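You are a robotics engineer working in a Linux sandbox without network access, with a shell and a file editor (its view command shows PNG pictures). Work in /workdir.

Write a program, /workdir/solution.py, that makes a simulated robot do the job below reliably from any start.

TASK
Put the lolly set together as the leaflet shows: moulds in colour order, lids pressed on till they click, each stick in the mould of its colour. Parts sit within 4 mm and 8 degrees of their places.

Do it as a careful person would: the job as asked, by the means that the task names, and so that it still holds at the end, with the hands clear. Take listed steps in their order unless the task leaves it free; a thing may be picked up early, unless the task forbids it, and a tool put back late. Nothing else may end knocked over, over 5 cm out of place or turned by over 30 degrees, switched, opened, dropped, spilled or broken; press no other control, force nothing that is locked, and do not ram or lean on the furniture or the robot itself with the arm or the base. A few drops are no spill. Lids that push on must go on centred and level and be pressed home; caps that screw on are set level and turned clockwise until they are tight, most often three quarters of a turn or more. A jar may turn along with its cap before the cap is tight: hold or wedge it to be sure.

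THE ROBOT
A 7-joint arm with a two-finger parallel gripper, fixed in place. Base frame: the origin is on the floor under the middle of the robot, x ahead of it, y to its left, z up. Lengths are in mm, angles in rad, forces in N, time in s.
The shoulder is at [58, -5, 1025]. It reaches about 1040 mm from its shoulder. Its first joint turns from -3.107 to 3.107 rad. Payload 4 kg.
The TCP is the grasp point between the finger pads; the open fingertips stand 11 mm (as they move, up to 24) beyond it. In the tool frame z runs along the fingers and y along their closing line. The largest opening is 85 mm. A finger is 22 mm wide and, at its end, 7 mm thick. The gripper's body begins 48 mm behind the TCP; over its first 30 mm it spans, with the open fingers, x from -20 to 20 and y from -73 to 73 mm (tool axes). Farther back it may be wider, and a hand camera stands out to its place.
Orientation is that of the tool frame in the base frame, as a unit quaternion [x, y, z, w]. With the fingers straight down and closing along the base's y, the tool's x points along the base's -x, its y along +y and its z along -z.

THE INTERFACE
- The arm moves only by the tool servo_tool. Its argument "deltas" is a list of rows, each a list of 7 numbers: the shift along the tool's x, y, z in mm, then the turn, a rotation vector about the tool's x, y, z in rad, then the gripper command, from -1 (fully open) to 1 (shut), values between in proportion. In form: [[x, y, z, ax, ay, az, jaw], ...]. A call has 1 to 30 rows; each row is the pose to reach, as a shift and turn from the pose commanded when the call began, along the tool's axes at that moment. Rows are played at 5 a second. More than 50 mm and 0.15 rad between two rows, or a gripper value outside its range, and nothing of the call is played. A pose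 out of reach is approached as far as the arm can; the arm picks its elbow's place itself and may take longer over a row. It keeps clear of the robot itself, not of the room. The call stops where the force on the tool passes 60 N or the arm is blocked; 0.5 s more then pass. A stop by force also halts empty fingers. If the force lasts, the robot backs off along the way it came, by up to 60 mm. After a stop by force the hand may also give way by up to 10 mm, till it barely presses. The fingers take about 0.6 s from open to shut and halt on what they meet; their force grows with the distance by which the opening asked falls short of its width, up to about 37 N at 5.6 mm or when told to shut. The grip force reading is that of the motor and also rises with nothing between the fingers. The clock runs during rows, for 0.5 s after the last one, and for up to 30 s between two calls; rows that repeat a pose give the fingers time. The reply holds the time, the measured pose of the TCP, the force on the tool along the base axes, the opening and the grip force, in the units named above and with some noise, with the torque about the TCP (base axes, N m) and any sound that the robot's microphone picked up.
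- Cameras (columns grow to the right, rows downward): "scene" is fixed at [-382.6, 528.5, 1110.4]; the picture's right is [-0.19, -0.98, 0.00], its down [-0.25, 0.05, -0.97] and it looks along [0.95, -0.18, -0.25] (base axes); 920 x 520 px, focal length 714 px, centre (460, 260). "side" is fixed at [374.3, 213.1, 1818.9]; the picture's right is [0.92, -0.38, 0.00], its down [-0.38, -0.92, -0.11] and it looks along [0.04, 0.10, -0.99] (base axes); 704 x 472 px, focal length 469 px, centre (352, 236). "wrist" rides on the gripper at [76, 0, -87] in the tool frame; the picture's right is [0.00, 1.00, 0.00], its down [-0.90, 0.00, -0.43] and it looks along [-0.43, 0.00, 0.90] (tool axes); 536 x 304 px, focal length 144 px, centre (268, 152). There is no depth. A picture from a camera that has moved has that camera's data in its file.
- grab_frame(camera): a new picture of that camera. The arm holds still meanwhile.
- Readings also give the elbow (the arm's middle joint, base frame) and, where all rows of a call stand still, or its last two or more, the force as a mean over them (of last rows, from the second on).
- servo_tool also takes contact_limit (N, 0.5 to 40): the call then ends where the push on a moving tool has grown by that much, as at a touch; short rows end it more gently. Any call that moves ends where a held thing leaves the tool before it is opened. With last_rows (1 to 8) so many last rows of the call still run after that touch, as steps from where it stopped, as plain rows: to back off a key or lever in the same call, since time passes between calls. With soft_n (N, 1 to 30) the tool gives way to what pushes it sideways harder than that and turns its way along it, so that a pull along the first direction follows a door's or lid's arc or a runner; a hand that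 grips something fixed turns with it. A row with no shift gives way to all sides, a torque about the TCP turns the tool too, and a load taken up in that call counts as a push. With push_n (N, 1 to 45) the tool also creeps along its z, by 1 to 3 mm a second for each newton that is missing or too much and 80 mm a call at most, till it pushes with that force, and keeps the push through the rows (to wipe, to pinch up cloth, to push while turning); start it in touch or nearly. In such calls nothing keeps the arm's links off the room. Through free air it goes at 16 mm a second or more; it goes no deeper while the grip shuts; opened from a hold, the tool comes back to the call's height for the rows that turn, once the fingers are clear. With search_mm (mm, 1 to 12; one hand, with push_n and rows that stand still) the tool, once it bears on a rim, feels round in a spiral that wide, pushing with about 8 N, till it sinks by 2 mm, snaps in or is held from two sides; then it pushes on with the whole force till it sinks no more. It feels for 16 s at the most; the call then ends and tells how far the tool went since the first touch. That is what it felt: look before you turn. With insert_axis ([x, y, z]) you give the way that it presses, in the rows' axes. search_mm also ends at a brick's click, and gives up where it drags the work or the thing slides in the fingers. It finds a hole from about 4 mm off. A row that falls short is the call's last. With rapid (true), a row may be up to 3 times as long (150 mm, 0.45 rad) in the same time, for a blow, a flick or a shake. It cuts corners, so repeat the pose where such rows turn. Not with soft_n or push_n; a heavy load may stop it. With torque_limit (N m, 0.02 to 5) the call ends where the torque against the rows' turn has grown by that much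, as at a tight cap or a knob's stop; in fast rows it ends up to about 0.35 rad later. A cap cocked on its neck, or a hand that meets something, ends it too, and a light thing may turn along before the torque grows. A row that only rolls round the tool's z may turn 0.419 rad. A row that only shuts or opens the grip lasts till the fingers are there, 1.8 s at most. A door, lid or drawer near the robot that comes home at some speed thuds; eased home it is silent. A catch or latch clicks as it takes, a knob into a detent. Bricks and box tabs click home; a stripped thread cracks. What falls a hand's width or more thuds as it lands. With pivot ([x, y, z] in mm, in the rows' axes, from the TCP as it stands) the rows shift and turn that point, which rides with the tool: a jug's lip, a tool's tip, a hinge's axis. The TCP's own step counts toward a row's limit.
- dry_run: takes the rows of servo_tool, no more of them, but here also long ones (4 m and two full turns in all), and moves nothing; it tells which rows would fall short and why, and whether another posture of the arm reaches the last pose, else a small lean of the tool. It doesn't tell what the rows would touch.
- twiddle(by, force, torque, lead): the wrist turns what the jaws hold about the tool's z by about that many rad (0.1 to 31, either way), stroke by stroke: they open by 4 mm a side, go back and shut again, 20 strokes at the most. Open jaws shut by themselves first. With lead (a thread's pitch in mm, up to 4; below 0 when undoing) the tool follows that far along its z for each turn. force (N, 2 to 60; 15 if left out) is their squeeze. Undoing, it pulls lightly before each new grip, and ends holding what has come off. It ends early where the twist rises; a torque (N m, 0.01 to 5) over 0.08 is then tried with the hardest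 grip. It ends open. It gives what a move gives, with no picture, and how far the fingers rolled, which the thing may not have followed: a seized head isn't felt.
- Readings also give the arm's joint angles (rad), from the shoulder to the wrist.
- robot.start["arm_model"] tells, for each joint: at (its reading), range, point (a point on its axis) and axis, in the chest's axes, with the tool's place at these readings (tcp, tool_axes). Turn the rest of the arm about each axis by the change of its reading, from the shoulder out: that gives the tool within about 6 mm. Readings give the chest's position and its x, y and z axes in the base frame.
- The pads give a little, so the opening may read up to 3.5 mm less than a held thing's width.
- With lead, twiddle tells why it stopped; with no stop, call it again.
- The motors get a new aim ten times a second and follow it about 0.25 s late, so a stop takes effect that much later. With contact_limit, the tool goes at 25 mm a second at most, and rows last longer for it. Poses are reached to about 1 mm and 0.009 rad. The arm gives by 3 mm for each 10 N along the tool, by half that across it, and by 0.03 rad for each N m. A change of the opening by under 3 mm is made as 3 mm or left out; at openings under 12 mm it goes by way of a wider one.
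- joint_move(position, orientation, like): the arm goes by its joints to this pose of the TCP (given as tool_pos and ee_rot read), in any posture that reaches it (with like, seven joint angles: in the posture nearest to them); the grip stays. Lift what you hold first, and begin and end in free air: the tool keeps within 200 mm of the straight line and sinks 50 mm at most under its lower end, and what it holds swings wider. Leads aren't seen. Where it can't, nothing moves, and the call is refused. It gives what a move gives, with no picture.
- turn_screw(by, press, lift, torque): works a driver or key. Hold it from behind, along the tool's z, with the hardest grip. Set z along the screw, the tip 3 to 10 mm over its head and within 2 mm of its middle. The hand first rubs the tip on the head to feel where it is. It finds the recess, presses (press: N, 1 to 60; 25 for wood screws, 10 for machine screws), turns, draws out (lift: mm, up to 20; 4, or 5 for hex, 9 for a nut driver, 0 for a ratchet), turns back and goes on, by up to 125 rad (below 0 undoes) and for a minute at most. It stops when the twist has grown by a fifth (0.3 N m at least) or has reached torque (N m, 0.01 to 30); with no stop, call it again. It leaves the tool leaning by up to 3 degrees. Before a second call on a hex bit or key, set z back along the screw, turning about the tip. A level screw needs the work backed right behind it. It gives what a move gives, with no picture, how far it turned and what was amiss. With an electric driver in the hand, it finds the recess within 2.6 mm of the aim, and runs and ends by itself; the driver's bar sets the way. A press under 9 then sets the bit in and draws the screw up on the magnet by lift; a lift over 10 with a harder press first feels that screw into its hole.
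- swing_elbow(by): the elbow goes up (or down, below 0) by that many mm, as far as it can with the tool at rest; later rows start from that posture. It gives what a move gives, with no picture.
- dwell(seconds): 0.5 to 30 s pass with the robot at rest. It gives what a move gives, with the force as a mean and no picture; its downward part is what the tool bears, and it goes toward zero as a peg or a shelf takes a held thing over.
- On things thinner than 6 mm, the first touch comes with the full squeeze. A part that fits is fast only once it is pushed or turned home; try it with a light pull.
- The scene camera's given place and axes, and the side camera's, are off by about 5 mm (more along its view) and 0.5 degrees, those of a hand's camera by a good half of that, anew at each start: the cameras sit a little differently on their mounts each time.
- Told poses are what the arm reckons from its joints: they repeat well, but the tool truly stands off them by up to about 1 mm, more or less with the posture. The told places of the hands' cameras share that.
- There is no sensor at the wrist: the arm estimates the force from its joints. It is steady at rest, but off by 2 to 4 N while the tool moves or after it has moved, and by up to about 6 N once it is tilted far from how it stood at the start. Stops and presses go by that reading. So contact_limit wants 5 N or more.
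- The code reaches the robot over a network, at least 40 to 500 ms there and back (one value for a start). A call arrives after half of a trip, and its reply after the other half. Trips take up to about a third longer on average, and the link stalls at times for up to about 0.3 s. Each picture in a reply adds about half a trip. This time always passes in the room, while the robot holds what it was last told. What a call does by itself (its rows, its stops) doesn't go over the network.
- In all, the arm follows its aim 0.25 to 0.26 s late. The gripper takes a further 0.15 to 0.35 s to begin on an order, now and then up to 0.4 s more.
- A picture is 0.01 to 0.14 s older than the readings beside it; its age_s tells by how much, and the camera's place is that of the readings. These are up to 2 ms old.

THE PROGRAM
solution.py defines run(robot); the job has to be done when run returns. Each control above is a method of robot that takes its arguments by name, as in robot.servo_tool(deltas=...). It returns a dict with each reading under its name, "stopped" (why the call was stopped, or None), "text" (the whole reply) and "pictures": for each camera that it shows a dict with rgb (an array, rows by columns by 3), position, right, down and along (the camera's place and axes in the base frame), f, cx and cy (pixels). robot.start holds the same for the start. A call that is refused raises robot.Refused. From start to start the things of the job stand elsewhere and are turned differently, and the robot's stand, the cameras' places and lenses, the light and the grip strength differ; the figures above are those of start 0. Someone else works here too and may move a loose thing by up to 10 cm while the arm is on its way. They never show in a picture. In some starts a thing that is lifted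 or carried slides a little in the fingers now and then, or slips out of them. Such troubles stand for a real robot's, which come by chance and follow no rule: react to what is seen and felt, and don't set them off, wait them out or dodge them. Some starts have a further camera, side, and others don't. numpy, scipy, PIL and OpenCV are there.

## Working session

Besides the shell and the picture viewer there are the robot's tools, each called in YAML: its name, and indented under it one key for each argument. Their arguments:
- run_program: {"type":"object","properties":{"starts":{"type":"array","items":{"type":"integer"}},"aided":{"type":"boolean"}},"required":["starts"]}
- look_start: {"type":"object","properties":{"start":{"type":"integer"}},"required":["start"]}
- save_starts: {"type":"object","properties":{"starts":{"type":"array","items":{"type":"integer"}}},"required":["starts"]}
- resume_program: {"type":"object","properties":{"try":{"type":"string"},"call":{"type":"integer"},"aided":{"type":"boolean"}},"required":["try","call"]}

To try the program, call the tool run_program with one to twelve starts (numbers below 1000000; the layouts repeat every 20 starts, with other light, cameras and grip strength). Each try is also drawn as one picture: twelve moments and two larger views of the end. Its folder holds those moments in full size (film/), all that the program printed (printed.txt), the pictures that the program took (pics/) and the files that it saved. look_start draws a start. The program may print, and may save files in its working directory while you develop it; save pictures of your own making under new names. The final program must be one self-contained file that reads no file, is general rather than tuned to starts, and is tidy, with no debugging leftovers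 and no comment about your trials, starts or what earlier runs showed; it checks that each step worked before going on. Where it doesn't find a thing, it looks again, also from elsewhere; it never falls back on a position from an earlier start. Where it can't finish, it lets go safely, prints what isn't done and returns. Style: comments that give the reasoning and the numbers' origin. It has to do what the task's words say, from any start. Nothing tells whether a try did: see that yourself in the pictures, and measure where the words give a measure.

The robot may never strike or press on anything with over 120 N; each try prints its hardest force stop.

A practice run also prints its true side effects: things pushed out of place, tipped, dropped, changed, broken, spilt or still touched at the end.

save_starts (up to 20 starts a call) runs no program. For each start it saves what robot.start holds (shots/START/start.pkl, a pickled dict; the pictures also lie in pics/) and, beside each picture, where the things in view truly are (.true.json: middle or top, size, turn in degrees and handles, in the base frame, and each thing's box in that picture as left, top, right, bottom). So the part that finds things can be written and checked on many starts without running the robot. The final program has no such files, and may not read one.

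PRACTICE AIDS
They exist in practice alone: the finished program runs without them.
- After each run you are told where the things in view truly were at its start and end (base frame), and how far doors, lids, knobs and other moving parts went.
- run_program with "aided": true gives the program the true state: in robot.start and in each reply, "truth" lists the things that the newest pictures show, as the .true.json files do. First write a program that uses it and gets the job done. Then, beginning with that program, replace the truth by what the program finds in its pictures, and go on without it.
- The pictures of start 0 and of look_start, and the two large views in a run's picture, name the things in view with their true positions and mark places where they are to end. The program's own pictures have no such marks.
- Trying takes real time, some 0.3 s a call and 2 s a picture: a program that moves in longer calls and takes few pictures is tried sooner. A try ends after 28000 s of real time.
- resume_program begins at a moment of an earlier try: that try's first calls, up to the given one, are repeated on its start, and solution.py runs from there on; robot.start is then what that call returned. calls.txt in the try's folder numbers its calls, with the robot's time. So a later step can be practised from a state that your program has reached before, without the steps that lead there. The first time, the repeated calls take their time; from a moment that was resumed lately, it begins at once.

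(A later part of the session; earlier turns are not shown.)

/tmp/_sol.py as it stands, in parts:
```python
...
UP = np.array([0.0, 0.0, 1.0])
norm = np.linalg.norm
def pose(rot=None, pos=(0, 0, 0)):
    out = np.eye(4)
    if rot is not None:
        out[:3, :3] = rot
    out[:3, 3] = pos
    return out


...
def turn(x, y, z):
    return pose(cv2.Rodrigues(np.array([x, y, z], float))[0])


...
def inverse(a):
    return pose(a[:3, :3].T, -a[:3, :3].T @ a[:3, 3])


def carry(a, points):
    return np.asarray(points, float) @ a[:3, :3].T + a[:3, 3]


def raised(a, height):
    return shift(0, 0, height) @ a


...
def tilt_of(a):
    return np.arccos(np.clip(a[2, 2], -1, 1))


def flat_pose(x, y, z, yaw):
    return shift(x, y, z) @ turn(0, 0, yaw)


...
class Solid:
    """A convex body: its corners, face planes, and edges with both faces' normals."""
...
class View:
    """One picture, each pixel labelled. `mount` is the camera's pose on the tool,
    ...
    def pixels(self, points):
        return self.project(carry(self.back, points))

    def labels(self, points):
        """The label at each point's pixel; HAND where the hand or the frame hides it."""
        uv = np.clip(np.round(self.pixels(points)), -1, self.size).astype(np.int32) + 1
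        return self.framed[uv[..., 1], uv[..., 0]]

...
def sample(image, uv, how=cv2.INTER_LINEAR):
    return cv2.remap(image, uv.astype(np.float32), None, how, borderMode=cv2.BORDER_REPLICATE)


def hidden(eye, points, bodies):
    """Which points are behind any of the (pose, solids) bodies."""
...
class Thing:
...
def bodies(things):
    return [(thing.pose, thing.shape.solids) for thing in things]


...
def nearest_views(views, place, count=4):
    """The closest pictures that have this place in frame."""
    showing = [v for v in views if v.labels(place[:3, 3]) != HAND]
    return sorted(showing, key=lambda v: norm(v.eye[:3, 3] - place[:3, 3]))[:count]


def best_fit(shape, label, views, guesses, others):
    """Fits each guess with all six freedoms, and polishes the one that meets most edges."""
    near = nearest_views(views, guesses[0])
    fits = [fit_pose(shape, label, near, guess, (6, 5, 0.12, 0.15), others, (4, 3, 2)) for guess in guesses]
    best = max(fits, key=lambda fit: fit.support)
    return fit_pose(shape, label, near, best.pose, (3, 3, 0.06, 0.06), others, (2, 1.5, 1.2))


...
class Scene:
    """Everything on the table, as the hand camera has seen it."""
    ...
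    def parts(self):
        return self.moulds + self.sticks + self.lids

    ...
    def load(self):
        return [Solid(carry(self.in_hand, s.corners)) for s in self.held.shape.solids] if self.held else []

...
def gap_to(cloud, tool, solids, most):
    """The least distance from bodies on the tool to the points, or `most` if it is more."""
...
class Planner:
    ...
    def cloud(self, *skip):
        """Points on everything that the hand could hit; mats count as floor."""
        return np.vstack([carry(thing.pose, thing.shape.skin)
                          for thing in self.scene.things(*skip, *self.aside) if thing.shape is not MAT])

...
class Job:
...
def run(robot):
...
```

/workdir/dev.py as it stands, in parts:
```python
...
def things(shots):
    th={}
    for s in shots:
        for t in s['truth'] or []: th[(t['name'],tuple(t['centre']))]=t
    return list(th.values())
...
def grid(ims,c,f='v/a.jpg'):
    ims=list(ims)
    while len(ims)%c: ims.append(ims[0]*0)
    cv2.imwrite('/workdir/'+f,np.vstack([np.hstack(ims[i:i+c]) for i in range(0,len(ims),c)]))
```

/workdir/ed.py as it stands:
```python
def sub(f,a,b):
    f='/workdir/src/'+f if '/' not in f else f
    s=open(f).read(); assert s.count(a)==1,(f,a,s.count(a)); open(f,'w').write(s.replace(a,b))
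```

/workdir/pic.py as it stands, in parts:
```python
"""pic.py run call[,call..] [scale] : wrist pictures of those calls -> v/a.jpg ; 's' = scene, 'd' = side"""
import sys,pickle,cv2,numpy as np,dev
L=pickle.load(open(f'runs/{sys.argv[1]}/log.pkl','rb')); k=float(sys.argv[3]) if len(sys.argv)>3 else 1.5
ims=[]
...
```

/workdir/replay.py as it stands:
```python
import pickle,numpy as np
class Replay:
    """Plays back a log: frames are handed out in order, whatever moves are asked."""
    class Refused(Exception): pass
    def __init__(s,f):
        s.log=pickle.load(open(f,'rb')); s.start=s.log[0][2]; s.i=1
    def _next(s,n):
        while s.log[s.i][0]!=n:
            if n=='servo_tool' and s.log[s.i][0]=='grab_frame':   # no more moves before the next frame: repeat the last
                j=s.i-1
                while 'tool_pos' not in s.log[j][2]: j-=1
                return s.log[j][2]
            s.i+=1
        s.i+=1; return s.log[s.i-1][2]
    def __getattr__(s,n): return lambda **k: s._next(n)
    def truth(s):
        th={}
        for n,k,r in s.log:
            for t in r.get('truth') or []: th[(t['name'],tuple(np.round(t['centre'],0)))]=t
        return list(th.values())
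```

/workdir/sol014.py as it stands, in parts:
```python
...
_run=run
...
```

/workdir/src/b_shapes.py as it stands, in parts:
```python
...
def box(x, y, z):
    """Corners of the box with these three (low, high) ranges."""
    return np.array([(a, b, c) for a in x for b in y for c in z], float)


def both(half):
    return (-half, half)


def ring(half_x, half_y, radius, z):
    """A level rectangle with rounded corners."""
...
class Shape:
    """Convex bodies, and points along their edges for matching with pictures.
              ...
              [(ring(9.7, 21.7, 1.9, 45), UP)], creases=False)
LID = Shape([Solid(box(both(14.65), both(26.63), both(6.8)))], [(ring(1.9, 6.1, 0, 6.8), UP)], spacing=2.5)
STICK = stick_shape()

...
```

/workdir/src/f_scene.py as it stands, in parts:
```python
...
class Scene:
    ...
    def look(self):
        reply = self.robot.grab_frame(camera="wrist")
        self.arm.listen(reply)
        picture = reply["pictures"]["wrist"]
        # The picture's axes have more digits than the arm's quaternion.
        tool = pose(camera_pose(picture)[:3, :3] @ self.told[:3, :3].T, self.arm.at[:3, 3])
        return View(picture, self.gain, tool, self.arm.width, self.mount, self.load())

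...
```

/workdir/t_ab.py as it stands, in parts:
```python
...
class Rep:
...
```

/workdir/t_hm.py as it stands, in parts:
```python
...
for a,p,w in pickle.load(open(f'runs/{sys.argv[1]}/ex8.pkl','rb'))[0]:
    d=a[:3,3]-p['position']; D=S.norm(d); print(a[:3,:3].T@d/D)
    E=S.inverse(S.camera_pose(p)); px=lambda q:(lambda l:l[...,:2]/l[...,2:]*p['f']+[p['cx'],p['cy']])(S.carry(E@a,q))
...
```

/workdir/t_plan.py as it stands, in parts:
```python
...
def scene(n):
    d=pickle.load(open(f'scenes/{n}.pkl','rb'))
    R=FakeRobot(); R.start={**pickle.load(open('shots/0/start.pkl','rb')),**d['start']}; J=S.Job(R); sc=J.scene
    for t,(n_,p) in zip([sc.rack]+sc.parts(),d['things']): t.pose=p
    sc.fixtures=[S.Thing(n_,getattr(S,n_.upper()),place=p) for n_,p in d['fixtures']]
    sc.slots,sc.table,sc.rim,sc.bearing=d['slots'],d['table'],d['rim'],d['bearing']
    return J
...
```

View /workdir/runs/018_start27/film.png

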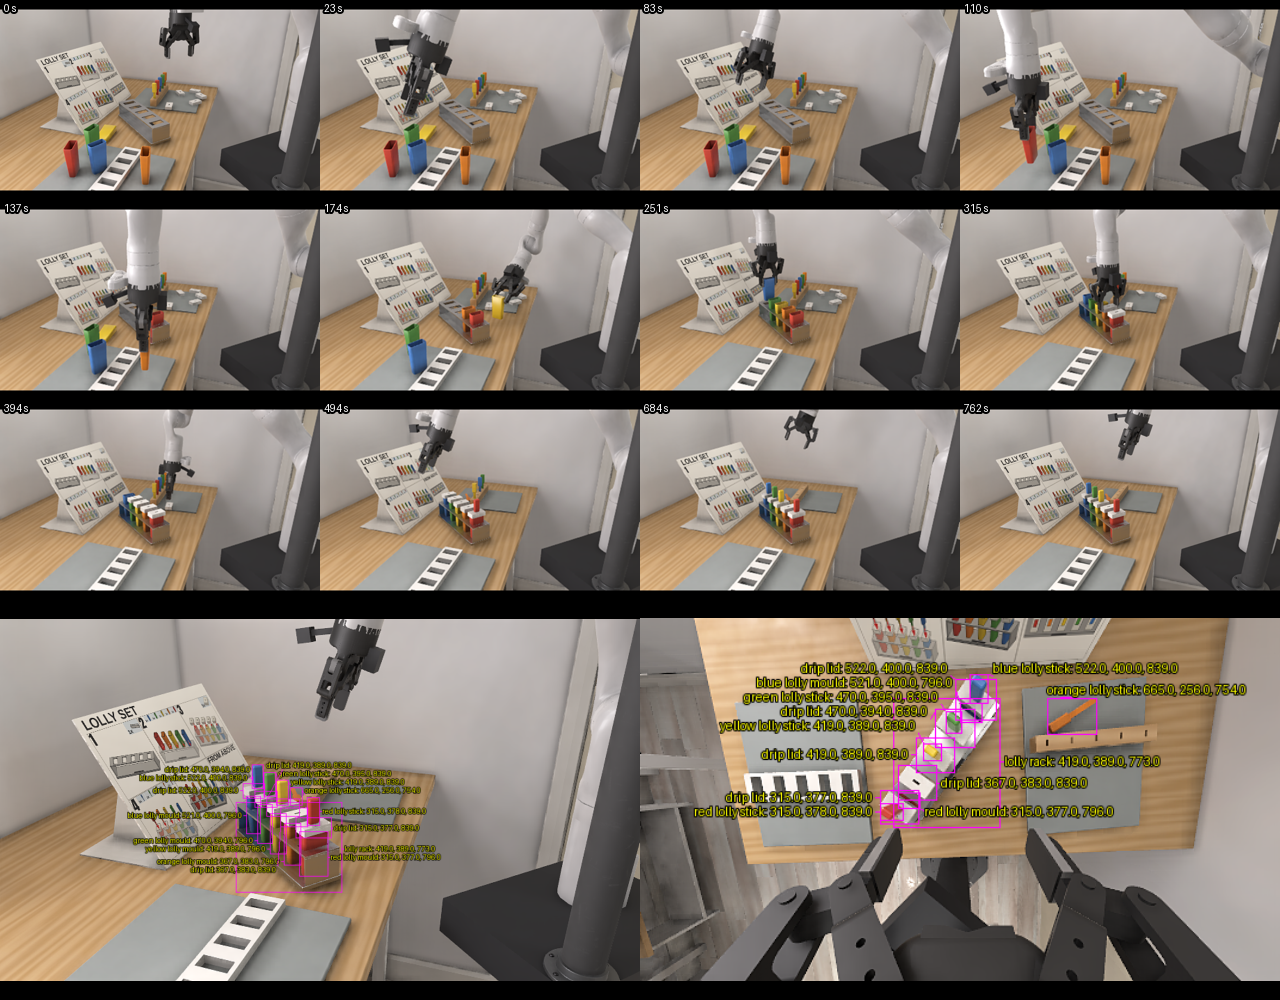

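```bash
cd /workdir && awk '$1>=234 && $1<=600' runs/018_start30/log.txt | grep -v 'stick\|mould\|elbow' | cut -c1-120 | head -60; python cl.py 018_start30 236 600 'lid' | grep -B1 "^      " | grep -v '^--' | cut -c1-150 | head -20
```

```text
234   reply stopped in row 6: the held thing left the tool; the commanded pose is now the measured one []
234 trouble the arm stopped on its way: stopped in row 6: the held thing left the tool; the commanded pose is now the me
255 survey rack  8 sup 0.48 seen 592 x [ 0.03 -0.15 -0.33 -0.   -0.   -0.   -0.   -0.    0.    0.  ]
255 gone lid 8 sup 0.85 seen 167 x [ 0.12 -0.3   0.31  0.    0.    0.  ]
255 gone lid 8 sup 0.84 seen 234 x [ 0.19 -0.68  0.36  0.   -0.    0.  ]
255 gone lid 8 sup 0.78 seen 213 x [ 0.28 -0.62  0.58 -0.    0.    0.  ]
255 confirm lid 8 sup 0.78 seen 163 x [ 0.   -0.15  0.43 -0.01  0.01  0.  ]
265 confirm lid 12 sup 0.84 seen 171 x [ 0.46  0.41 -0.79  0.   -0.    0.  ]
269 confirm lid 1 sup 0.04 seen 82 x [-0.91  0.88 -0.79 -0.   -0.    0.  ]
269 gone lid 1 sup 0.04 seen 82 x [-0.85  0.81 -0.73 -0.   -0.    0.01]
269 trouble the lid is not where it was
291 survey rack  8 sup 0.54 seen 614 x [-0.26 -0.42 -0.15  0.   -0.    0.    0.   -0.    0.    0.  ]
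291 gone lid 8 sup 0.86 seen 178 x [-0.17 -0.45  1.23 -0.    0.    0.  ]
291 gone lid 8 sup 0.71 seen 282 x [ 0.32 -0.97  0.65 -0.   -0.01 -0.  ]
291 gone lid 8 sup 0.72 seen 202 x [ 0.69 -0.91  0.46  0.    0.    0.01]
291 confirm lid 8 sup 0.77 seen 155 x [-0.14 -0.48  0.   -0.01  0.   -0.01]
301 confirm lid 12 sup 0.86 seen 162 x [ 0.17  0.48 -0.25  0.01 -0.01  0.01]
312 rack  1 sup 0.61 seen 106 x [-0.11  0.51 -0.41  0.   -0.   -0.   -0.   -0.   -0.    0.  ]
312 base lid 1 sup 0.72 seen 52 x [-0.39 -0.53 -0.   -0.   -0.   -0.  ]
321 gone lid 1 sup 0.95 seen 34 x [-0.42  0.16  0.07 -0.   -0.    0.01]
328 rack  1 sup 0.58 seen 123 x [ 0.51  0.25  0.67 -0.    0.   -0.    0.   -0.    0.    0.  ]
328 base lid 1 sup 0.79 seen 60 x [ 0.36 -1.4   0.07 -0.   -0.    0.01]
338 confirm lid 1 sup 0.90 seen 93 x [-0.29  0.45  0.33 -0.    0.   -0.01]
346 hand lid sup 0.91 seen 98 x [ 0.17 -0.29  0.15  0.    0.   -0.    0.05] | sup 0.92 seen 98 x [ 0.12 -0.27  0.01  0. 
346 hand lid sup 0.91 seen 98 x [ 0.17 -0.29  0.15  0.    0.   -0.    0.05] | sup 0.91 seen 98 x [ 0.23 -0.29  0.13  0. 
346 rack  2 sup 0.59 seen 49 x [ 0.45  0.47  1.04  0.   -0.   -0.    0.   -0.   -0.   -0.  ]
348 insert lid (0, 0) 1.0 [ 0.5 -0.3  1.2] 4.0
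349 press 14 [-1.2 -0.1  2.5] 0.1 
351   reply stopped in row 7: the force on the tool changed by as much as was asked; the commanded pose now lies on the 
351 press 24 [ 0.1 -1.   1.2] 1.5 heard: snap
355 confirm lid 1 sup 0.96 seen 92 x [-0.11  0.19  0.01 -0.   -0.   -0.  ]
355 trouble the lid can't be found
377 survey rack  8 sup 0.48 seen 487 x [ 0.17 -0.04 -0.04 -0.   -0.    0.    0.   -0.    0.    0.  ]
377 gone lid 8 sup 0.80 seen 170 x [ 0.34 -0.    1.16 -0.01  0.02  0.01]
377 gone lid 8 sup 0.71 seen 284 x [ 0.28 -0.96  0.66  0.   -0.01 -0.  ]
377 gone lid 8 sup 0.66 seen 159 x [ 0.03  0.56  0.56 -0.   -0.   -0.01]
377 gone lid 8 sup 0.88 seen 173 x [ 0.26 -0.16  0.57  0.   -0.01  0.01]
387 trouble the lid can't be taken
408 survey rack  8 sup 0.47 seen 584 x [-0.16  0.38  0.34  0.   -0.    0.   -0.   -0.    0.    0.  ]
408 gone lid 8 sup 0.79 seen 135 x [ 0.31 -0.06  0.33 -0.    0.    0.  ]
408 gone lid 8 sup 0.79 seen 234 x [ 0.05 -0.82  0.15  0.   -0.01 -0.  ]
408 gone lid 8 sup 0.69 seen 164 x [-0.26  0.73  0.15 -0.01 -0.   -0.01]
408 gone lid 8 sup 0.85 seen 177 x [ 0.08 -0.04  0.15  0.   -0.01  0.  ]
408 confirm lid 8 sup 0.00 seen 92 x [ 0.    0.03  0.01 -0.   -0.    0.  ]
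420 confirm lid 1 sup 0.01 seen 82 x [-0.25  0.03 -0.16 -0.   -0.    0.  ]
420 gone lid 1 sup 0.01 seen 82 x [-0.27  0.13 -0.21 -0.   -0.    0.  ]
420 trouble the lid is not where it was
442 survey rack  8 sup 0.51 seen 610 x [-0.05 -0.04 -0.42  0.   -0.    0.    0.    0.    0.    0.  ]
442 gone lid 8 sup 0.85 seen 143 x [ 0.14  0.09  0.94 -0.01  0.    0.  ]
442 gone lid 8 sup 0.75 seen 282 x [-0.05 -0.8   0.68 -0.   -0.01 -0.  ]
442 gone lid 8 sup 0.73 seen 162 x [-0.45  0.75  0.56 -0.    0.01  0.  ]
442 gone lid 8 sup 0.84 seen 181 x [-0.09 -0.09  0.61  0.01 -0.01  0.01]
455 confirm lid 1 sup 0.03 seen 104 x [ 0.55  0.75  0.13  0.   -0.   -0.  ]
455 gone lid 1 sup 0.02 seen 104 x [ 0.32  0.28  0.13 -0.    0.   -0.  ]
455 trouble the lid is not where it was
477 survey rack  8 sup 0.49 seen 487 x [ 0.   -0.23  0.    0.   -0.    0.    0.   -0.    0.    0.  ]
477 gone lid 8 sup 0.82 seen 160 x [ 0.04 -0.19  1.28 -0.01  0.01 -0.  ]
477 gone lid 8 sup 0.77 seen 284 x [ 0.17 -1.16  0.81 -0.   -0.01 -0.  ]
477 gone lid 8 sup 0.70 seen 159 x [ 0.    0.32  0.75 -0.01 -0.   -0.01]
477 gone lid 8 sup 0.88 seen 174 x [ 0.07 -0.19  0.79  0.   -0.01  0.01]
343 servo 5  [771.8 112.6 815.4] z[0.05, 0.05, -1.0] w53 F[-2.  1. -1.]  
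      ('drip lid', (773, 114, 800), -135, 0)
344 servo 30  [423.  277.4 905.1] z[0.06, 0.03, -1.0] w53 F[-1. -0. -1.]  
      ('drip lid', (424, 279, 889), -150, 0)
345 servo 2  [423.2 277.7 877.2] z[0.06, 0.03, -1.0] w53 F[-1.  2. -0.]  
      ('drip lid', (424, 279, 861), -150, 0)
347 servo 3  [424.7 277.6 869.1] z[0.06, 0.03, -1.0] w53 F[-1.  0.  1.]  
      ('drip lid', (426, 279, 853), -150, 0)
348 servo 7 6 [424.8 278.1 856.4] z[0.06, 0.03, -1.0] w53 F[ 0. -0.  1.] stopped in row 7: the force on the tool chang 
      ('drip lid', (426, 279, 840), -150, 0)
549 servo 7 7 [595.6 181.4 776.3] z[-0.15, 0.0, -0.99] w0 F[-2. -1.  2.]  
      ('drip lid', (626, 159, 755), 44, 180)
592 servo 5  [622.6 153.8 815.5] z[0.11, 0.12, -0.99] w53 F[ 1.  1. -0.]  
      ('drip lid', (626, 158, 801), 45, 180)
593 servo 15  [377.9 253.4 878.2] z[0.06, 0.03, -1.0] w53 F[-1.  0.  1.]  
      ('drip lid', (381, 256, 863), 29, 175)
595 servo 3  [377.1 250.5 868.1] z[0.03, 0.02, -1.0] w53 F[1. 1. 1.]  
      ('drip lid', (380, 253, 853), 30, 173)
596 servo 6 6 [378.2 251.2 864.8] z[0.04, 0.03, -1.0] w53 F[-0.  0.  0.] stopped in row 5: the force on the tool chang 
      ('drip lid', (381, 254, 849), 30, 173)
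```

```bash
cd /workdir && cat > crp.py <<'E'
"""crp.py run a b x y z [n] [size]: crops of wrist pictures (calls a..b) nearest to the point"""
import sys,pickle,cv2,numpy as np,dev
L=pickle.load(open(f'runs/{sys.argv[1]}/log.pkl','rb')); a,b=int(sys.argv[2]),int(sys.argv[3]); P=np.array(sys.argv[4:7],float)
n=int(sys.argv[7]) if len(sys.argv)>7 else 8; s=int(sys.argv[8]) if len(sys.argv)>8 else 80; out=[]
for i in range(a,b+1):
    if L[i][0]!='grab_frame': continue
    p=L[i][2]['pictures']['wrist']; d=P-p['position']; z=d@p['along']
    u,v=p['cx']+p['f']*(d@p['right'])/z,p['cy']+p['f']*(d@p['down'])/z
    if z>20 and 0<u<536 and 0<v<304:
        im=cv2.resize(cv2.getRectSubPix(p['rgb'][:,:,::-1].copy(),(s,s),(float(u),float(v))),(400,400),interpolation=cv2.INTER_CUBIC); cv2.putText(im,f'{i} d{np.linalg.norm(d):.0f}',(5,20),0,.7,(0,0,255),2); out.append((np.linalg.norm(d),i,im))
out=sorted(sorted(out,key=lambda o:o[0])[:n],key=lambda o:o[1]); dev.grid([o[2] for o in out],4)
E
python crp.py 018_start30 236 545 606 179 755 7; cp v/a.jpg v/b.jpg; python crp.py 018_start30 550 595 626 159 755 4; python -c "
import cv2,numpy as np
cv2.imwrite('v/a.jpg',np.vstack([cv2.imread('v/b.jpg'),cv2.imread('v/a.jpg')]))"
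```

```text
(no output)
```

View /workdir/v/a.jpg

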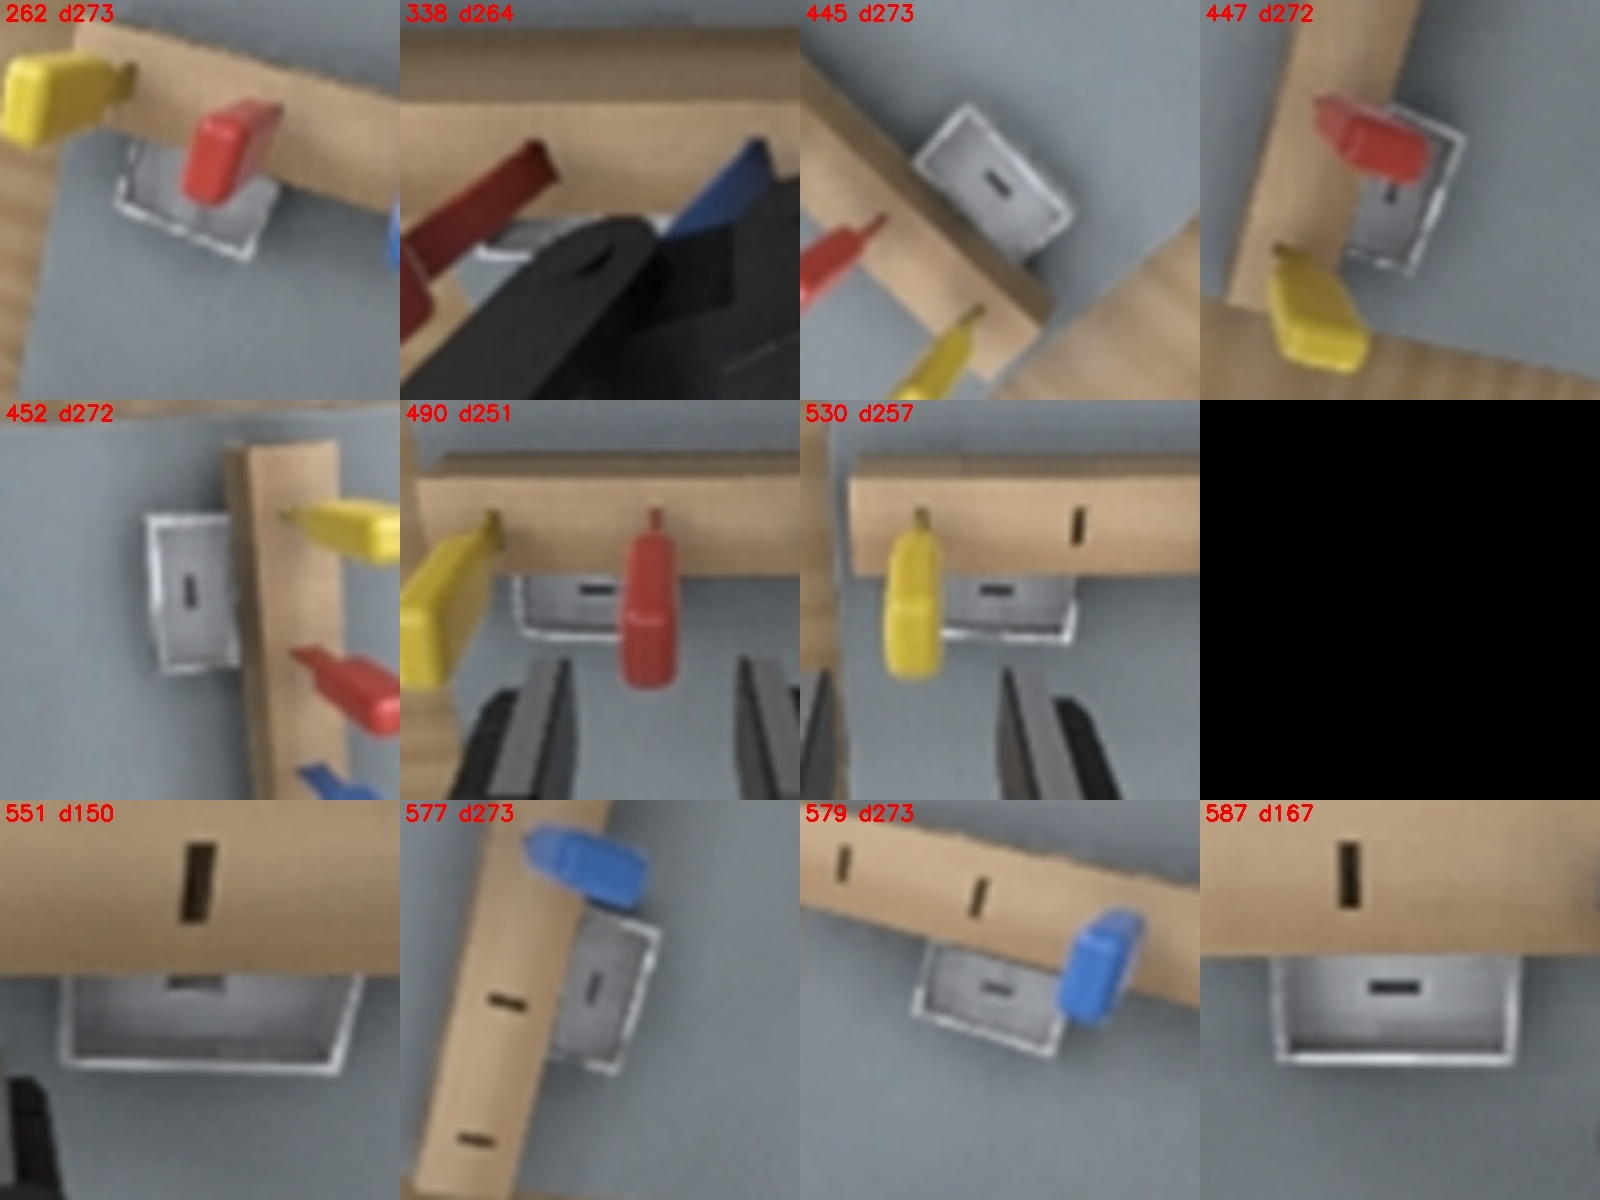

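```bash
cd /workdir && cat t_plan.py t_survey.py; ls scenes | head -30; du -sh runs; df -h . | tail -1
```

```text
import sys,time,numpy as np,dev,pickle
S=dev.load()
class FakeRobot: pass
def scene(n):
    d=pickle.load(open(f'scenes/{n}.pkl','rb'))
    R=FakeRobot(); R.start={**pickle.load(open('shots/0/start.pkl','rb')),**d['start']}; J=S.Job(R); sc=J.scene
    for t,(n_,p) in zip([sc.rack]+sc.parts(),d['things']): t.pose=p
    sc.fixtures=[S.Thing(n_,getattr(S,n_.upper()),place=p) for n_,p in d['fixtures']]
    sc.slots,sc.table,sc.rim,sc.bearing=d['slots'],d['table'],d['rim'],d['bearing']
    return J
def lean(t): return np.degrees(np.arccos(-t[2,2]))
def play(J,steps=30):
    sc,P,arm=J.scene,J.planner,J.arm; out=''; worst=0
    arm.aim=sc.kin.stance(sc.kin.around(sc.bearing,450,1020),0.3)
    for _ in range(steps):
        t0=time.process_time()
        try: m=J.next_step()
        except S.Trouble as e: out+=f' <{e}>'; break
        worst=max(worst,time.process_time()-t0)
        if not m: break
        if isinstance(m,S.Push):
            out+=' PUSH%.0f(l%.0f g%.1f)'%(S.norm(m.stroke),lean(m.start),P.finger_room(m.part,m.start)); m.part.pose=S.shift(*m.stroke)@m.part.pose; continue
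        a=m.part.pose@m.grip.hold; b=m.target.pose@m.grip.hold; s=''; arm.width=m.opening; gap=P.room(a,m.grip,P.cloud(m.part))[0]
        try:
            P.route(arm,S.backed_off(a,45),[]); arm.aim=S.backed_off(a,45); arm.width=m.grip.width; sc.held=m.part
            P.route(arm,S.raised(b,m.target.entry+S.HOVER),[S.Solid(S.carry(S.inverse(m.grip.hold),q.corners)) for q in m.part.shape.solids])
        except S.Trouble: s='NOWAY'
        sc.held=None; m.part.pose=m.target.pose.copy(); arm.aim=S.backed_off(b,45); home=m.target.index in J.open_holes(m.part)
        if home: m.part.hole=m.target.index
        d=f"{m.part.name.split()[-1][0].upper()}{m.part.label if m.part.label<5 else ''}{'xy'[m.grip.axis]}{lean(a):.0f}>{lean(b):.0f}"
        if not home: out+=f" [{d} to {m.target.index} t{np.degrees(S.tilt_of(m.target.pose)):.0f} s{m.score:.1f} g{gap:.0f}{s}]"
        elif m.score<4.3 or s: out+=f" {d}(s{m.score:.1f} g{gap:.0f} a{m.grip.area:.0f}){s}"
        else: out+='.'
    return out+f' left {sum(p.hole is None for p in sc.parts())} worst {worst:.0f}s'
def one(n): return f'{n}:'+play(scene(n))
if __name__=='__main__':
    from multiprocessing import Pool
    for o in Pool(2).imap(one,[int(a) for a in sys.argv[1:]] or range(20)): print(o,flush=True)
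import sys,time,numpy as np,dev,pickle,os
from replay import Replay
S=dev.load()
def ev(f):
    R=Replay(f); t0=time.process_time()
    arm=S.Arm(R); sc=S.Scene(R,arm)
    ft=sc.find_table
    def find_table():   # replay the recorded rounds whatever they were
        i=[k for k,(n,_,_) in enumerate(R.log) if n=='swing_elbow'][0]
        R.i=i-2; arm.take(R.log[i-2][2]); arm.aim=arm.at.copy(); sc.bearing=arm.kin.bearing(arm.at[:3,3])
        look=sc.look_from; o=np.percentile; b=sc.bearing
        nxt=arm.kin.bearing(np.array(R.log[i+1][2]['tool_pos']))-0.4
        S.np.percentile=lambda *a:np.zeros(1)
        try: ft()
        finally: S.np.percentile=o
    sc.find_table=find_table
    sc.first_survey()
    T=R.truth(); out=f'{f[5:16]} cpu {time.process_time()-t0:.0f}s'
    tr=[t for t in T if 'rack' in t['name']][0]
    off=sc.rack.pose[:3,3]-tr['centre']
    out+=f" rack off {off.round(1)} yaw {np.degrees(S.wrap(S.yaw_of(sc.rack.pose)-np.radians(tr['yaw']))):.1f}"
    for group,key in ((sc.moulds,'mould'),(sc.sticks,'stick'),(sc.lids,'lid')):
        ds=[];ys=[];ts=[]
        for p in group:
            if p.pose is None: out+=' MISSING'; continue
            c=[t for t in T if key in t['name'] and (key=='lid' or p.name.split()[0] in t['name'])]
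            t=min(c,key=lambda t:np.linalg.norm(p.pose[:3,3]-t['centre']))
            ds.append(np.linalg.norm(p.pose[:3,3]-t['centre']-off))
            ys.append(abs(np.degrees(S.wrap(2*(S.yaw_of(p.pose)-np.radians(t['yaw'])))/2))*(t['tilt']<60)); ts.append(abs(np.degrees(S.tilt_of(p.pose))-t['tilt']))
        out+=f" {key} {max(ds):.1f} y{max(ys):.0f} t{max(ts):.0f}"
    out+=f' fix {len(sc.fixtures)}'
    n=int(f.split('start')[1].split('/')[0])
    os.makedirs('scenes',exist_ok=True)
    pickle.dump(dict(start={k:v for k,v in R.start.items() if k!='pictures'},things=[(t.name,t.pose) for t in [sc.rack]+sc.parts()],fixtures=[(t.name,t.pose) for t in sc.fixtures],slots=sc.slots,table=sc.table,rim=sc.rim,bearing=sc.bearing),open(f'scenes/{n}.pkl','wb'))
    return out
if __name__=='__main__':
    from multiprocessing import Pool
    for o in Pool(2).imap(ev,sys.argv[1:]): print(o,flush=True)
0.pkl
1.pkl
10.pkl
11.pkl
12.pkl
13.pkl
14.pkl
15.pkl
16.pkl
17.pkl
18.pkl
19.pkl
2.pkl
3.pkl
4.pkl
5.pkl
6.pkl
7.pkl
8.pkl
9.pkl
4.6G	runs
/dev/vda        252G  6.1G   76G   8% /
```

```bash
cd /workdir && python - <<'E'
import pickle
L=pickle.load(open('runs/018_start27/log.pkl','rb'))
for i in (340,345,400):
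    for t in L[i][2].get('truth') or []:
        if 'orange lolly stick' in t['name']: print(i,t)
L=pickle.load(open('runs/018_start26/log.pkl','rb'))
for t in L[0][2]['truth']:
    if 'yellow lolly mould' in t['name'] or 'rack' in t['name']: print(t)
print(set(t['name'] for t in L[0][2]['truth']))
E
cat > t_dump.py <<'E'
"""t_dump.py run.. : replays a try with its own solution, saves the scene before each survey's find_parts -> dumps/"""
import sys,pickle,os,numpy as np
from t_ab import load,Rep,Done
def one(run):
    run,*stop=run.split(':'); S,L=load(run); R=Rep(L,int(stop[0]) if stop else 1e9); out=[]; S.print=lambda *a:None
    look=S.Scene.look
    def lk(self):
        v=look(self); v.rec=(R.i,v.tool,self.arm.width,self.held and self.parts().index(self.held),self.in_hand); return v
    S.Scene.look=lk
    fp=S.Scene.find_parts
    def f(self,plan):
        d=dict(run=run,call=R.i,views=[v.rec for v in plan.views],things=[(t.pose,t.hole,t.clicked) for t in [self.rack]+self.parts()],fixtures=[(t.name,t.pose) for t in self.fixtures],
               held=self.held and self.parts().index(self.held),**{k:getattr(self,k) for k in 'mount table rim bearing area slots'.split()})
        d=pickle.loads(pickle.dumps(d)); lost=fp(self,plan); d['after']=[t.pose for t in self.parts()]
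        if self.surveyed:
            pickle.dump(d,open(f'dumps/{run}_{R.i}.pkl','wb'))
            out.append(f'{run} {R.i} views {len(plan.views)} '+' '.join(f'{p.name} {p.pose[:3,3].round()} t{np.degrees(S.tilt_of(p.pose)):.0f}' for p in lost)+' missing '+str([p.name for p in self.parts() if p.pose is None]))
        return lost
    S.Scene.find_parts=f; S.Scene.surveyed=False; sv=S.Scene.survey
    def s(self,*a): self.surveyed=True; return sv(self,*a)
    S.Scene.survey=s
    try: S._run(R)
    except Done: pass
    return '\n'.join(out)
def rebuild(S,name):
    d=pickle.load(open(f'dumps/{name}.pkl','rb')); L=pickle.load(open(f"runs/{d['run']}/log.pkl",'rb')); J=S.Job(Rep(L)); sc=J.scene
    for k in 'mount table rim bearing area slots'.split(): setattr(sc,k,d[k])
    for t,(p,h,c) in zip([sc.rack]+sc.parts(),d['things']): t.pose,t.hole,t.clicked=p,h,c
    sc.fixtures=[S.Thing(n,getattr(S,n.upper()),place=p) for n,p in d['fixtures']]; views=[]
    for i,tool,w,held,ih in d['views']:
        load=[S.Solid(S.carry(ih,s.corners)) for s in sc.parts()[held].shape.solids] if held is not None and ih is not None else []
        v=S.View(L[i][2]['pictures']['wrist'],sc.gain,tool,w,sc.mount,load); v.raw=L[i][2]['pictures']['wrist']['rgb']; v.call=i; views.append(v)
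    return J,views,d,L
if __name__=='__main__':
    from multiprocessing import Pool
    os.makedirs('dumps',exist_ok=True)
    for o in Pool(2).imap(one,sys.argv[1:]): print(o,flush=True)
E
time python t_dump.py 018_start30:600 018_start27:352
```

```text
340 {'name': 'orange lolly stick', 'centre': [665.0, 256.0, 754.0], 'size': [12.0, 20.0, 105.0], 'yaw': -150.0, 'tilt': 90, 'foot_top_z': [748.0, 760.0]}
345 {'name': 'orange lolly stick', 'centre': [665.0, 256.0, 754.0], 'size': [12.0, 20.0, 105.0], 'yaw': -56.0, 'tilt': 90, 'foot_top_z': [748.0, 760.0]}
400 {'name': 'orange lolly stick', 'centre': [665.0, 256.0, 754.0], 'size': [12.0, 20.0, 105.0], 'yaw': -56.0, 'tilt': 90, 'foot_top_z': [748.0, 760.0]}
{'name': 'lolly rack', 'centre': [517.0, 348.0, 773.0], 'size': [270.0, 80.0, 66.0], 'yaw': 78.0, 'tilt': 0, 'foot_top_z': [740.0, 806.0]}
{'name': 'yellow lolly mould', 'centre': [457.0, 455.0, 756.0], 'size': [24.0, 48.0, 90.0], 'yaw': -19.0, 'tilt': 82, 'foot_top_z': [737.0, 776.0]}
{'red lolly mould', 'yellow lolly mould', 'blue lolly mould', 'lolly rack', 'yellow lolly stick', 'red lolly stick', 'orange lolly mould', 'green lolly stick', 'blue lolly stick', 'green lolly mould', 'orange lolly stick', 'drip lid'}
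018_start30 255 views 8 lid [606. 177. 756.] t178 missing []
018_start30 265 views 12 lid [188. 275. 749.] t171 missing []
018_start30 291 views 8 lid [606. 178. 755.] t179 missing []
018_start30 301 views 12  missing ['lid']
018_start30 377 views 8 lid [606. 178. 756.] t174 missing []
018_start30 387 views 12 lid [505. 944. 752.] t20 missing []
018_start30 408 views 8 lid [606. 178. 756.] t178 missing []
018_start30 417 views 12 lid [189. 273. 751.] t169 missing []
018_start30 442 views 8 lid [607. 177. 756.] t176 missing []
018_start30 452 views 12 lid [308. 250. 815.] t94 missing []
018_start30 477 views 8 lid [505. 939. 751.] t20 missing []
018_start30 487 views 12 lid [606. 177. 756.] t178 missing []
018_start30 517 views 8 red stick [559. 273. 751.] t90 missing []
018_start30 527 views 12 red stick [558. 273. 751.] t95 missing []
018_start30 572 views 8 lid [625. 157. 756.] t178 missing []
018_start30 582 views 12 lid [625. 157. 754.] t0 missing []
018_start27 293 views 8 orange stick [664. 255. 755.] t90 missing []
018_start27 304 views 12 orange stick [665. 255. 753.] t87 missing []
real	3m24.888s
user	4m16.288s
sys	0m9.440s
```

```bash
cd /workdir && python - <<'E'
import t_plan,numpy as np
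S=t_plan.S
for n in range(20):
    J=t_plan.scene(n); sc=J.scene
    for p in sc.parts():
        if S.tilt_of(p.pose)>0.15:
            c=J.planner.cloud(p); 
            g=[S.gap_to(c,S.raised(p.pose,h),p.shape.solids,20.) for h in range(0,80,8)]
            rel=S.inverse(sc.rack.pose)@p.pose
            print(n,p.name,p.pose[:3,3].round(),'z',p.pose[:3,2].round(2),'y',p.pose[:3,1].round(2),'rack',rel[:3,3].round(),np.round(g))
E
python crp.py 018_start26 0 77 470 440 756 4 120
```

```text
1 lid [629. -80. 755.] z [-0.26 -0.26  0.93] y [-0.51  0.85  0.1 ] rack [ 44. 334. -18.] [18. 19. 20. 20. 20. 20. 20. 20. 20. 20.]
1 lid [ 679. -133.  754.] z [-0.11 -0.2   0.97] y [-0.99  0.01 -0.11] rack [ 28. 406. -19.] [13. 13. 12. 12. 19. 20. 20. 20. 20. 20.]
4 lid [ 685. -150.  752.] z [-0.2  -0.25  0.95] y [-0.78  0.63 -0.  ] rack [-189. -369.  -21.] [17. 15. 15. 17. 20. 20. 20. 20. 20. 20.]
5 lid [617.  11. 752.] z [-0.12 -0.17  0.98] y [-0.52 -0.83 -0.2 ] rack [-412. -175.  -21.] [20. 20. 20. 20. 20. 20. 20. 20. 20. 20.]
6 yellow mould [457. 456. 757.] z [ 0.68 -0.72  0.15] y [0.72 0.69 0.08] rack [ 92.  81. -16.] [ 4. 12. 11.  4. -1. -2. -2.  5. 13. 20.]
6 lid [694. 286. 753.] z [-0.32  0.31  0.89] y [-0.76 -0.65 -0.04] rack [ -27. -186.  -20.] [13. 13. 13. 13. 13. 14. 19. 18. 16. 16.]
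7 yellow mould [412. 532. 751.] z [ 0.78 -0.62  0.05] y [0.62 0.79 0.01] rack [  9. 142. -22.] [20. 20. 20. 20. 20. 20. 20. 20. 20. 20.]
9 lid [ 664. -118.  753.] z [-0.15 -0.13  0.98] y [-0.99  0.09 -0.14] rack [  24. -362.  -20.] [20. 20. 20. 20. 20. 20. 20. 20. 20. 20.]
10 yellow mould [415. 461. 752.] z [ 0.64 -0.77  0.04] y [ 0.77  0.64 -0.04] rack [ -29. -163.  -22.] [20. 20. 20. 20. 20. 20. 20. 20. 20. 20.]
11 lid [658. -20. 754.] z [ 0.19 -0.23  0.95] y [-0.58 -0.81 -0.08] rack [-272.  336.  -19.] [20. 20. 20. 20. 20. 20. 20. 20. 20. 20.]
12 lid [430. 234. 754.] z [-0.15  0.2   0.97] y [-0.97  0.17 -0.19] rack [ -68. -191.  -19.] [20. 20. 20. 20. 20. 20. 20. 20. 20. 20.]
13 lid [664.  38. 752.] z [ 0.05 -0.25  0.97] y [-0.88 -0.46 -0.07] rack [-206. -475.  -21.] [20. 20. 20. 20. 20. 20. 20. 20. 20. 20.]
13 lid [822. 175. 752.] z [ 0.22 -0.23  0.95] y [-0.73 -0.68 -0.  ] rack [   0. -509.  -21.] [ 3.  3.  3.  4.  4. 12. 20. 20. 19. 18.]
14 lid [532.  34. 751.] z [-0.27 -0.    0.96] y [-0.01  1.    0.  ] rack [215.  66. -22.] [20. 20. 20. 20. 20. 20. 20. 20. 20. 20.]
14 lid [776. -77. 753.] z [ 0.24 -0.25  0.94] y [-0.76 -0.65  0.03] rack [276. 328. -20.] [18. 17. 17. 20. 20. 20. 20. 20. 20. 20.]
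15 lid [703.  39. 754.] z [ 0.17 -0.21  0.96] y [ 0.03 -0.98 -0.22] rack [171. 369. -18.] [13. 13. 15. 16. 19. 20. 20. 20. 20. 20.]
15 lid [611. 108. 754.] z [-0.2  -0.18  0.96] y [-0.66 -0.7  -0.27] rack [165. 254. -18.] [20. 20. 20. 20. 20. 20. 20. 20. 20. 20.]
16 yellow mould [508. 425. 750.] z [ 0.89 -0.46  0.05] y [0.46 0.89 0.01] rack [ -17. -139.  -23.] [20. 20. 20. 20. 20. 20. 20. 20. 20. 20.]
16 lid [575. -22. 755.] z [-0.21 -0.21  0.95] y [-0.96  0.2  -0.17] rack [-33. 313. -18.] [15. 15. 16. 20. 20. 20. 20. 20. 20. 20.]
16 lid [ 671. -121.  754.] z [-0.21 -0.22  0.95] y [-0.91  0.4  -0.11] rack [-116.  422.  -19.] [20. 20. 20. 20. 20. 20. 20. 20. 20. 20.]
16 lid [569.  97. 752.] z [-0.26  0.23  0.94] y [-0.65 -0.76  0.  ] rack [-40. 194. -21.] [20. 20. 20. 20. 20. 20. 20. 20. 20. 20.]
17 yellow mould [277. 239. 752.] z [ 0.42 -0.9   0.06] y [0.91 0.42 0.  ] rack [163. -61. -21.] [ 7.  9.  9.  9.  9.  9.  8.  8.  9. 12.]
17 lid [540. -57. 754.] z [-0.15 -0.16  0.98] y [-0.19  0.97  0.13] rack [ 98. 329. -19.] [12. 13. 14. 14. 17. 20. 20. 20. 20. 20.]
17 lid [ 589. -113.  753.] z [-0.18 -0.17  0.97] y [-0.37  0.92  0.09] rack [ 85. 402. -20.] [14. 14. 13. 12. 17. 20. 20. 20. 20. 20.]
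17 lid [456.  32. 754.] z [-0.17 -0.16  0.97] y [-0.99  0.03 -0.17] rack [121. 209. -19.] [20. 20. 20. 20. 20. 20. 20. 20. 20. 20.]
18 lid [485.  -7. 753.] z [-0.17 -0.13  0.98] y [-0.93  0.34 -0.11] rack [236. -32. -21.] [20. 20. 20. 20. 20. 20. 20. 20. 20. 20.]
19 yellow mould [385. 350. 750.] z [ 0.99 -0.1   0.05] y [ 0.1   0.99 -0.  ] rack [-117.  116.  -23.] [20. 20. 20. 20. 20. 20. 20. 20. 20. 20.]
19 lid [575. 164. 755.] z [-0.19  0.22  0.96] y [-0.98 -0.15 -0.16] rack [ -45. -140.  -18.] [20. 20. 20. 20. 20. 20. 20. 20. 20. 20.]
```

View /workdir/v/a.jpg

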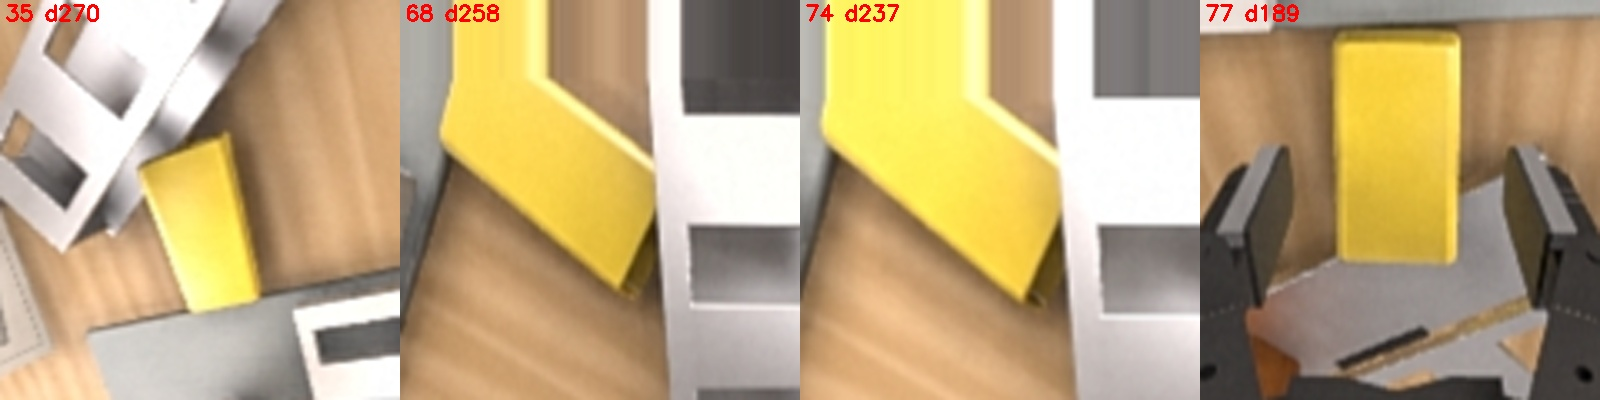

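```bash
cd /workdir && cat ed.py; ls dumps; cat > t_ud.py <<'E'
import dev,numpy as np,sys,glob
from t_dump import rebuild
S=dev.load()
def faces(views,place,others,n=4):
    out=[]
    for v in S.nearest_views(views,place,n):
        lv=[]
        for inset in (1.0,4.5,8):
            c=S.ring(14.65-inset,26.63-inset,0,6.8); pts=np.vstack([np.linspace(a,b,12) for a,b in zip(c,np.roll(c,1,0))])
            pts=S.carry(place,pts); seen=(v.labels(pts)!=S.HAND)&~S.hidden(v.eye[:3,3],pts,others)
            lv.append(np.median(S.sample(v.whiteness,v.pixels(pts[None,seen]))) if seen.sum()>12 else np.nan)
        out.append(lv)
    return np.array(out)
for name,P in (('018_start30_255',(606,179)),('018_start30_265',(606,179)),('018_start30_452',(606,179)),('018_start30_582',(626,159))):
    J,views,d,L=rebuild(S,name); sc=J.scene; oth=S.bodies([t for t in sc.things() if not(t.shape is S.LID and t.hole is None)])
    g=S.flat_pose(*P,755,np.radians(42))
    for lab,w in (('up',np.eye(4)),('down',S.turn(0,np.pi,0))):
        f=S.best_fit(S.LID,S.GREY,views,[g@w],oth); print(name,lab,round(f.support,2),round(f.seen),f.pose[:3,3])
    print(faces(views,f.pose@w,oth))
    for l in sc.lids:
        if l.pose is not None and l.hole is None:
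            print('  other',l.pose[:3,3],[round(S.best_fit(S.LID,S.GREY,views,[l.pose@w],oth).support,2) for w in (np.eye(4),S.turn(0,np.pi,0))],faces(views,l.pose,oth).ravel())
    for p in d['after'][10:]:
        if p is not None and S.tilt_of(p)>.2: f=S.best_fit(S.LID,S.GREY,views,[p],oth); print('  found',p[:3,3],round(f.support,2),round(f.seen))
E
python - <<'E'
from ed import sub
sub('b_shapes.py','''LID = Shape([Solid(box(both(14.65), both(26.63), both(6.8)))], [(ring(1.9, 6.1, 0, 6.8), UP)], spacing=2.5)''',
'''LID = Shape([Solid(box(both(14.65), both(26.63), both(6.8)))],
            [(ring(1.9, 6.1, 0, 6.8), UP), (ring(12.5, 24.5, 0, -6.8), -UP)], spacing=2.5)  # slot and hollow''')
E
python t_ud.py
```

```text
def sub(f,a,b):
    f='/workdir/src/'+f if '/' not in f else f
    s=open(f).read(); assert s.count(a)==1,(f,a,s.count(a)); open(f,'w').write(s.replace(a,b))
018_start27_293.pkl
018_start27_304.pkl
018_start30_255.pkl
018_start30_265.pkl
018_start30_291.pkl
018_start30_301.pkl
018_start30_377.pkl
018_start30_387.pkl
018_start30_408.pkl
018_start30_417.pkl
018_start30_442.pkl
018_start30_452.pkl
018_start30_477.pkl
018_start30_487.pkl
018_start30_517.pkl
018_start30_527.pkl
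018_start30_572.pkl
018_start30_582.pkl
018_start30_255 up 0.59 173 [606.32 177.2  755.73]
018_start30_255 down 0.44 215 [606.88 178.01 754.43]
[[4.89 4.78 4.82]
 [5.01 4.92 4.97]
 [4.92 4.85 4.91]
 [4.91 4.94 4.85]]
  other [772.69 112.51 755.9 ] [np.float64(0.79), np.float64(0.45)] [5.27 5.4  5.4  5.22 5.35 5.35 5.28 5.35 5.34 5.17 5.33 5.32]
  found [606.26 177.35 755.98] 0.47 248
018_start30_265 up 0.63 188 [606.61 178.04 756.96]
018_start30_265 down 0.53 276 [606.84 178.27 756.42]
[[4.93 4.87 4.92]
 [4.85 4.69 4.7 ]
 [5.   4.9  4.95]
 [5.14 4.98 5.1 ]]
  other [772.69 112.36 756.33] [np.float64(0.84), np.float64(0.49)] [5.23 5.34 5.34 5.26 5.4  5.4  5.27 5.43 5.41 5.17 5.29 5.31]
  found [188.   275.33 749.01] 0.28 128
018_start30_452 up 0.64 171 [606.12 177.34 755.49]
018_start30_452 down 0.55 286 [607.11 178.07 757.57]
[[4.82 4.62 4.66]
 [4.98 4.88 4.95]
 [5.04 4.89 5.01]
 [4.99 4.78 4.87]]
  found [308.41 250.23 815.43] 0.54 43
018_start30_582 up 0.64 169 [625.02 157.77 753.9 ]
018_start30_582 down 0.52 266 [625.55 157.88 753.96]
[[5.06 4.91 5.02]
 [5.12 4.95 5.  ]
 [4.83 4.74 4.8 ]
 [5.21 5.06 5.15]]
```

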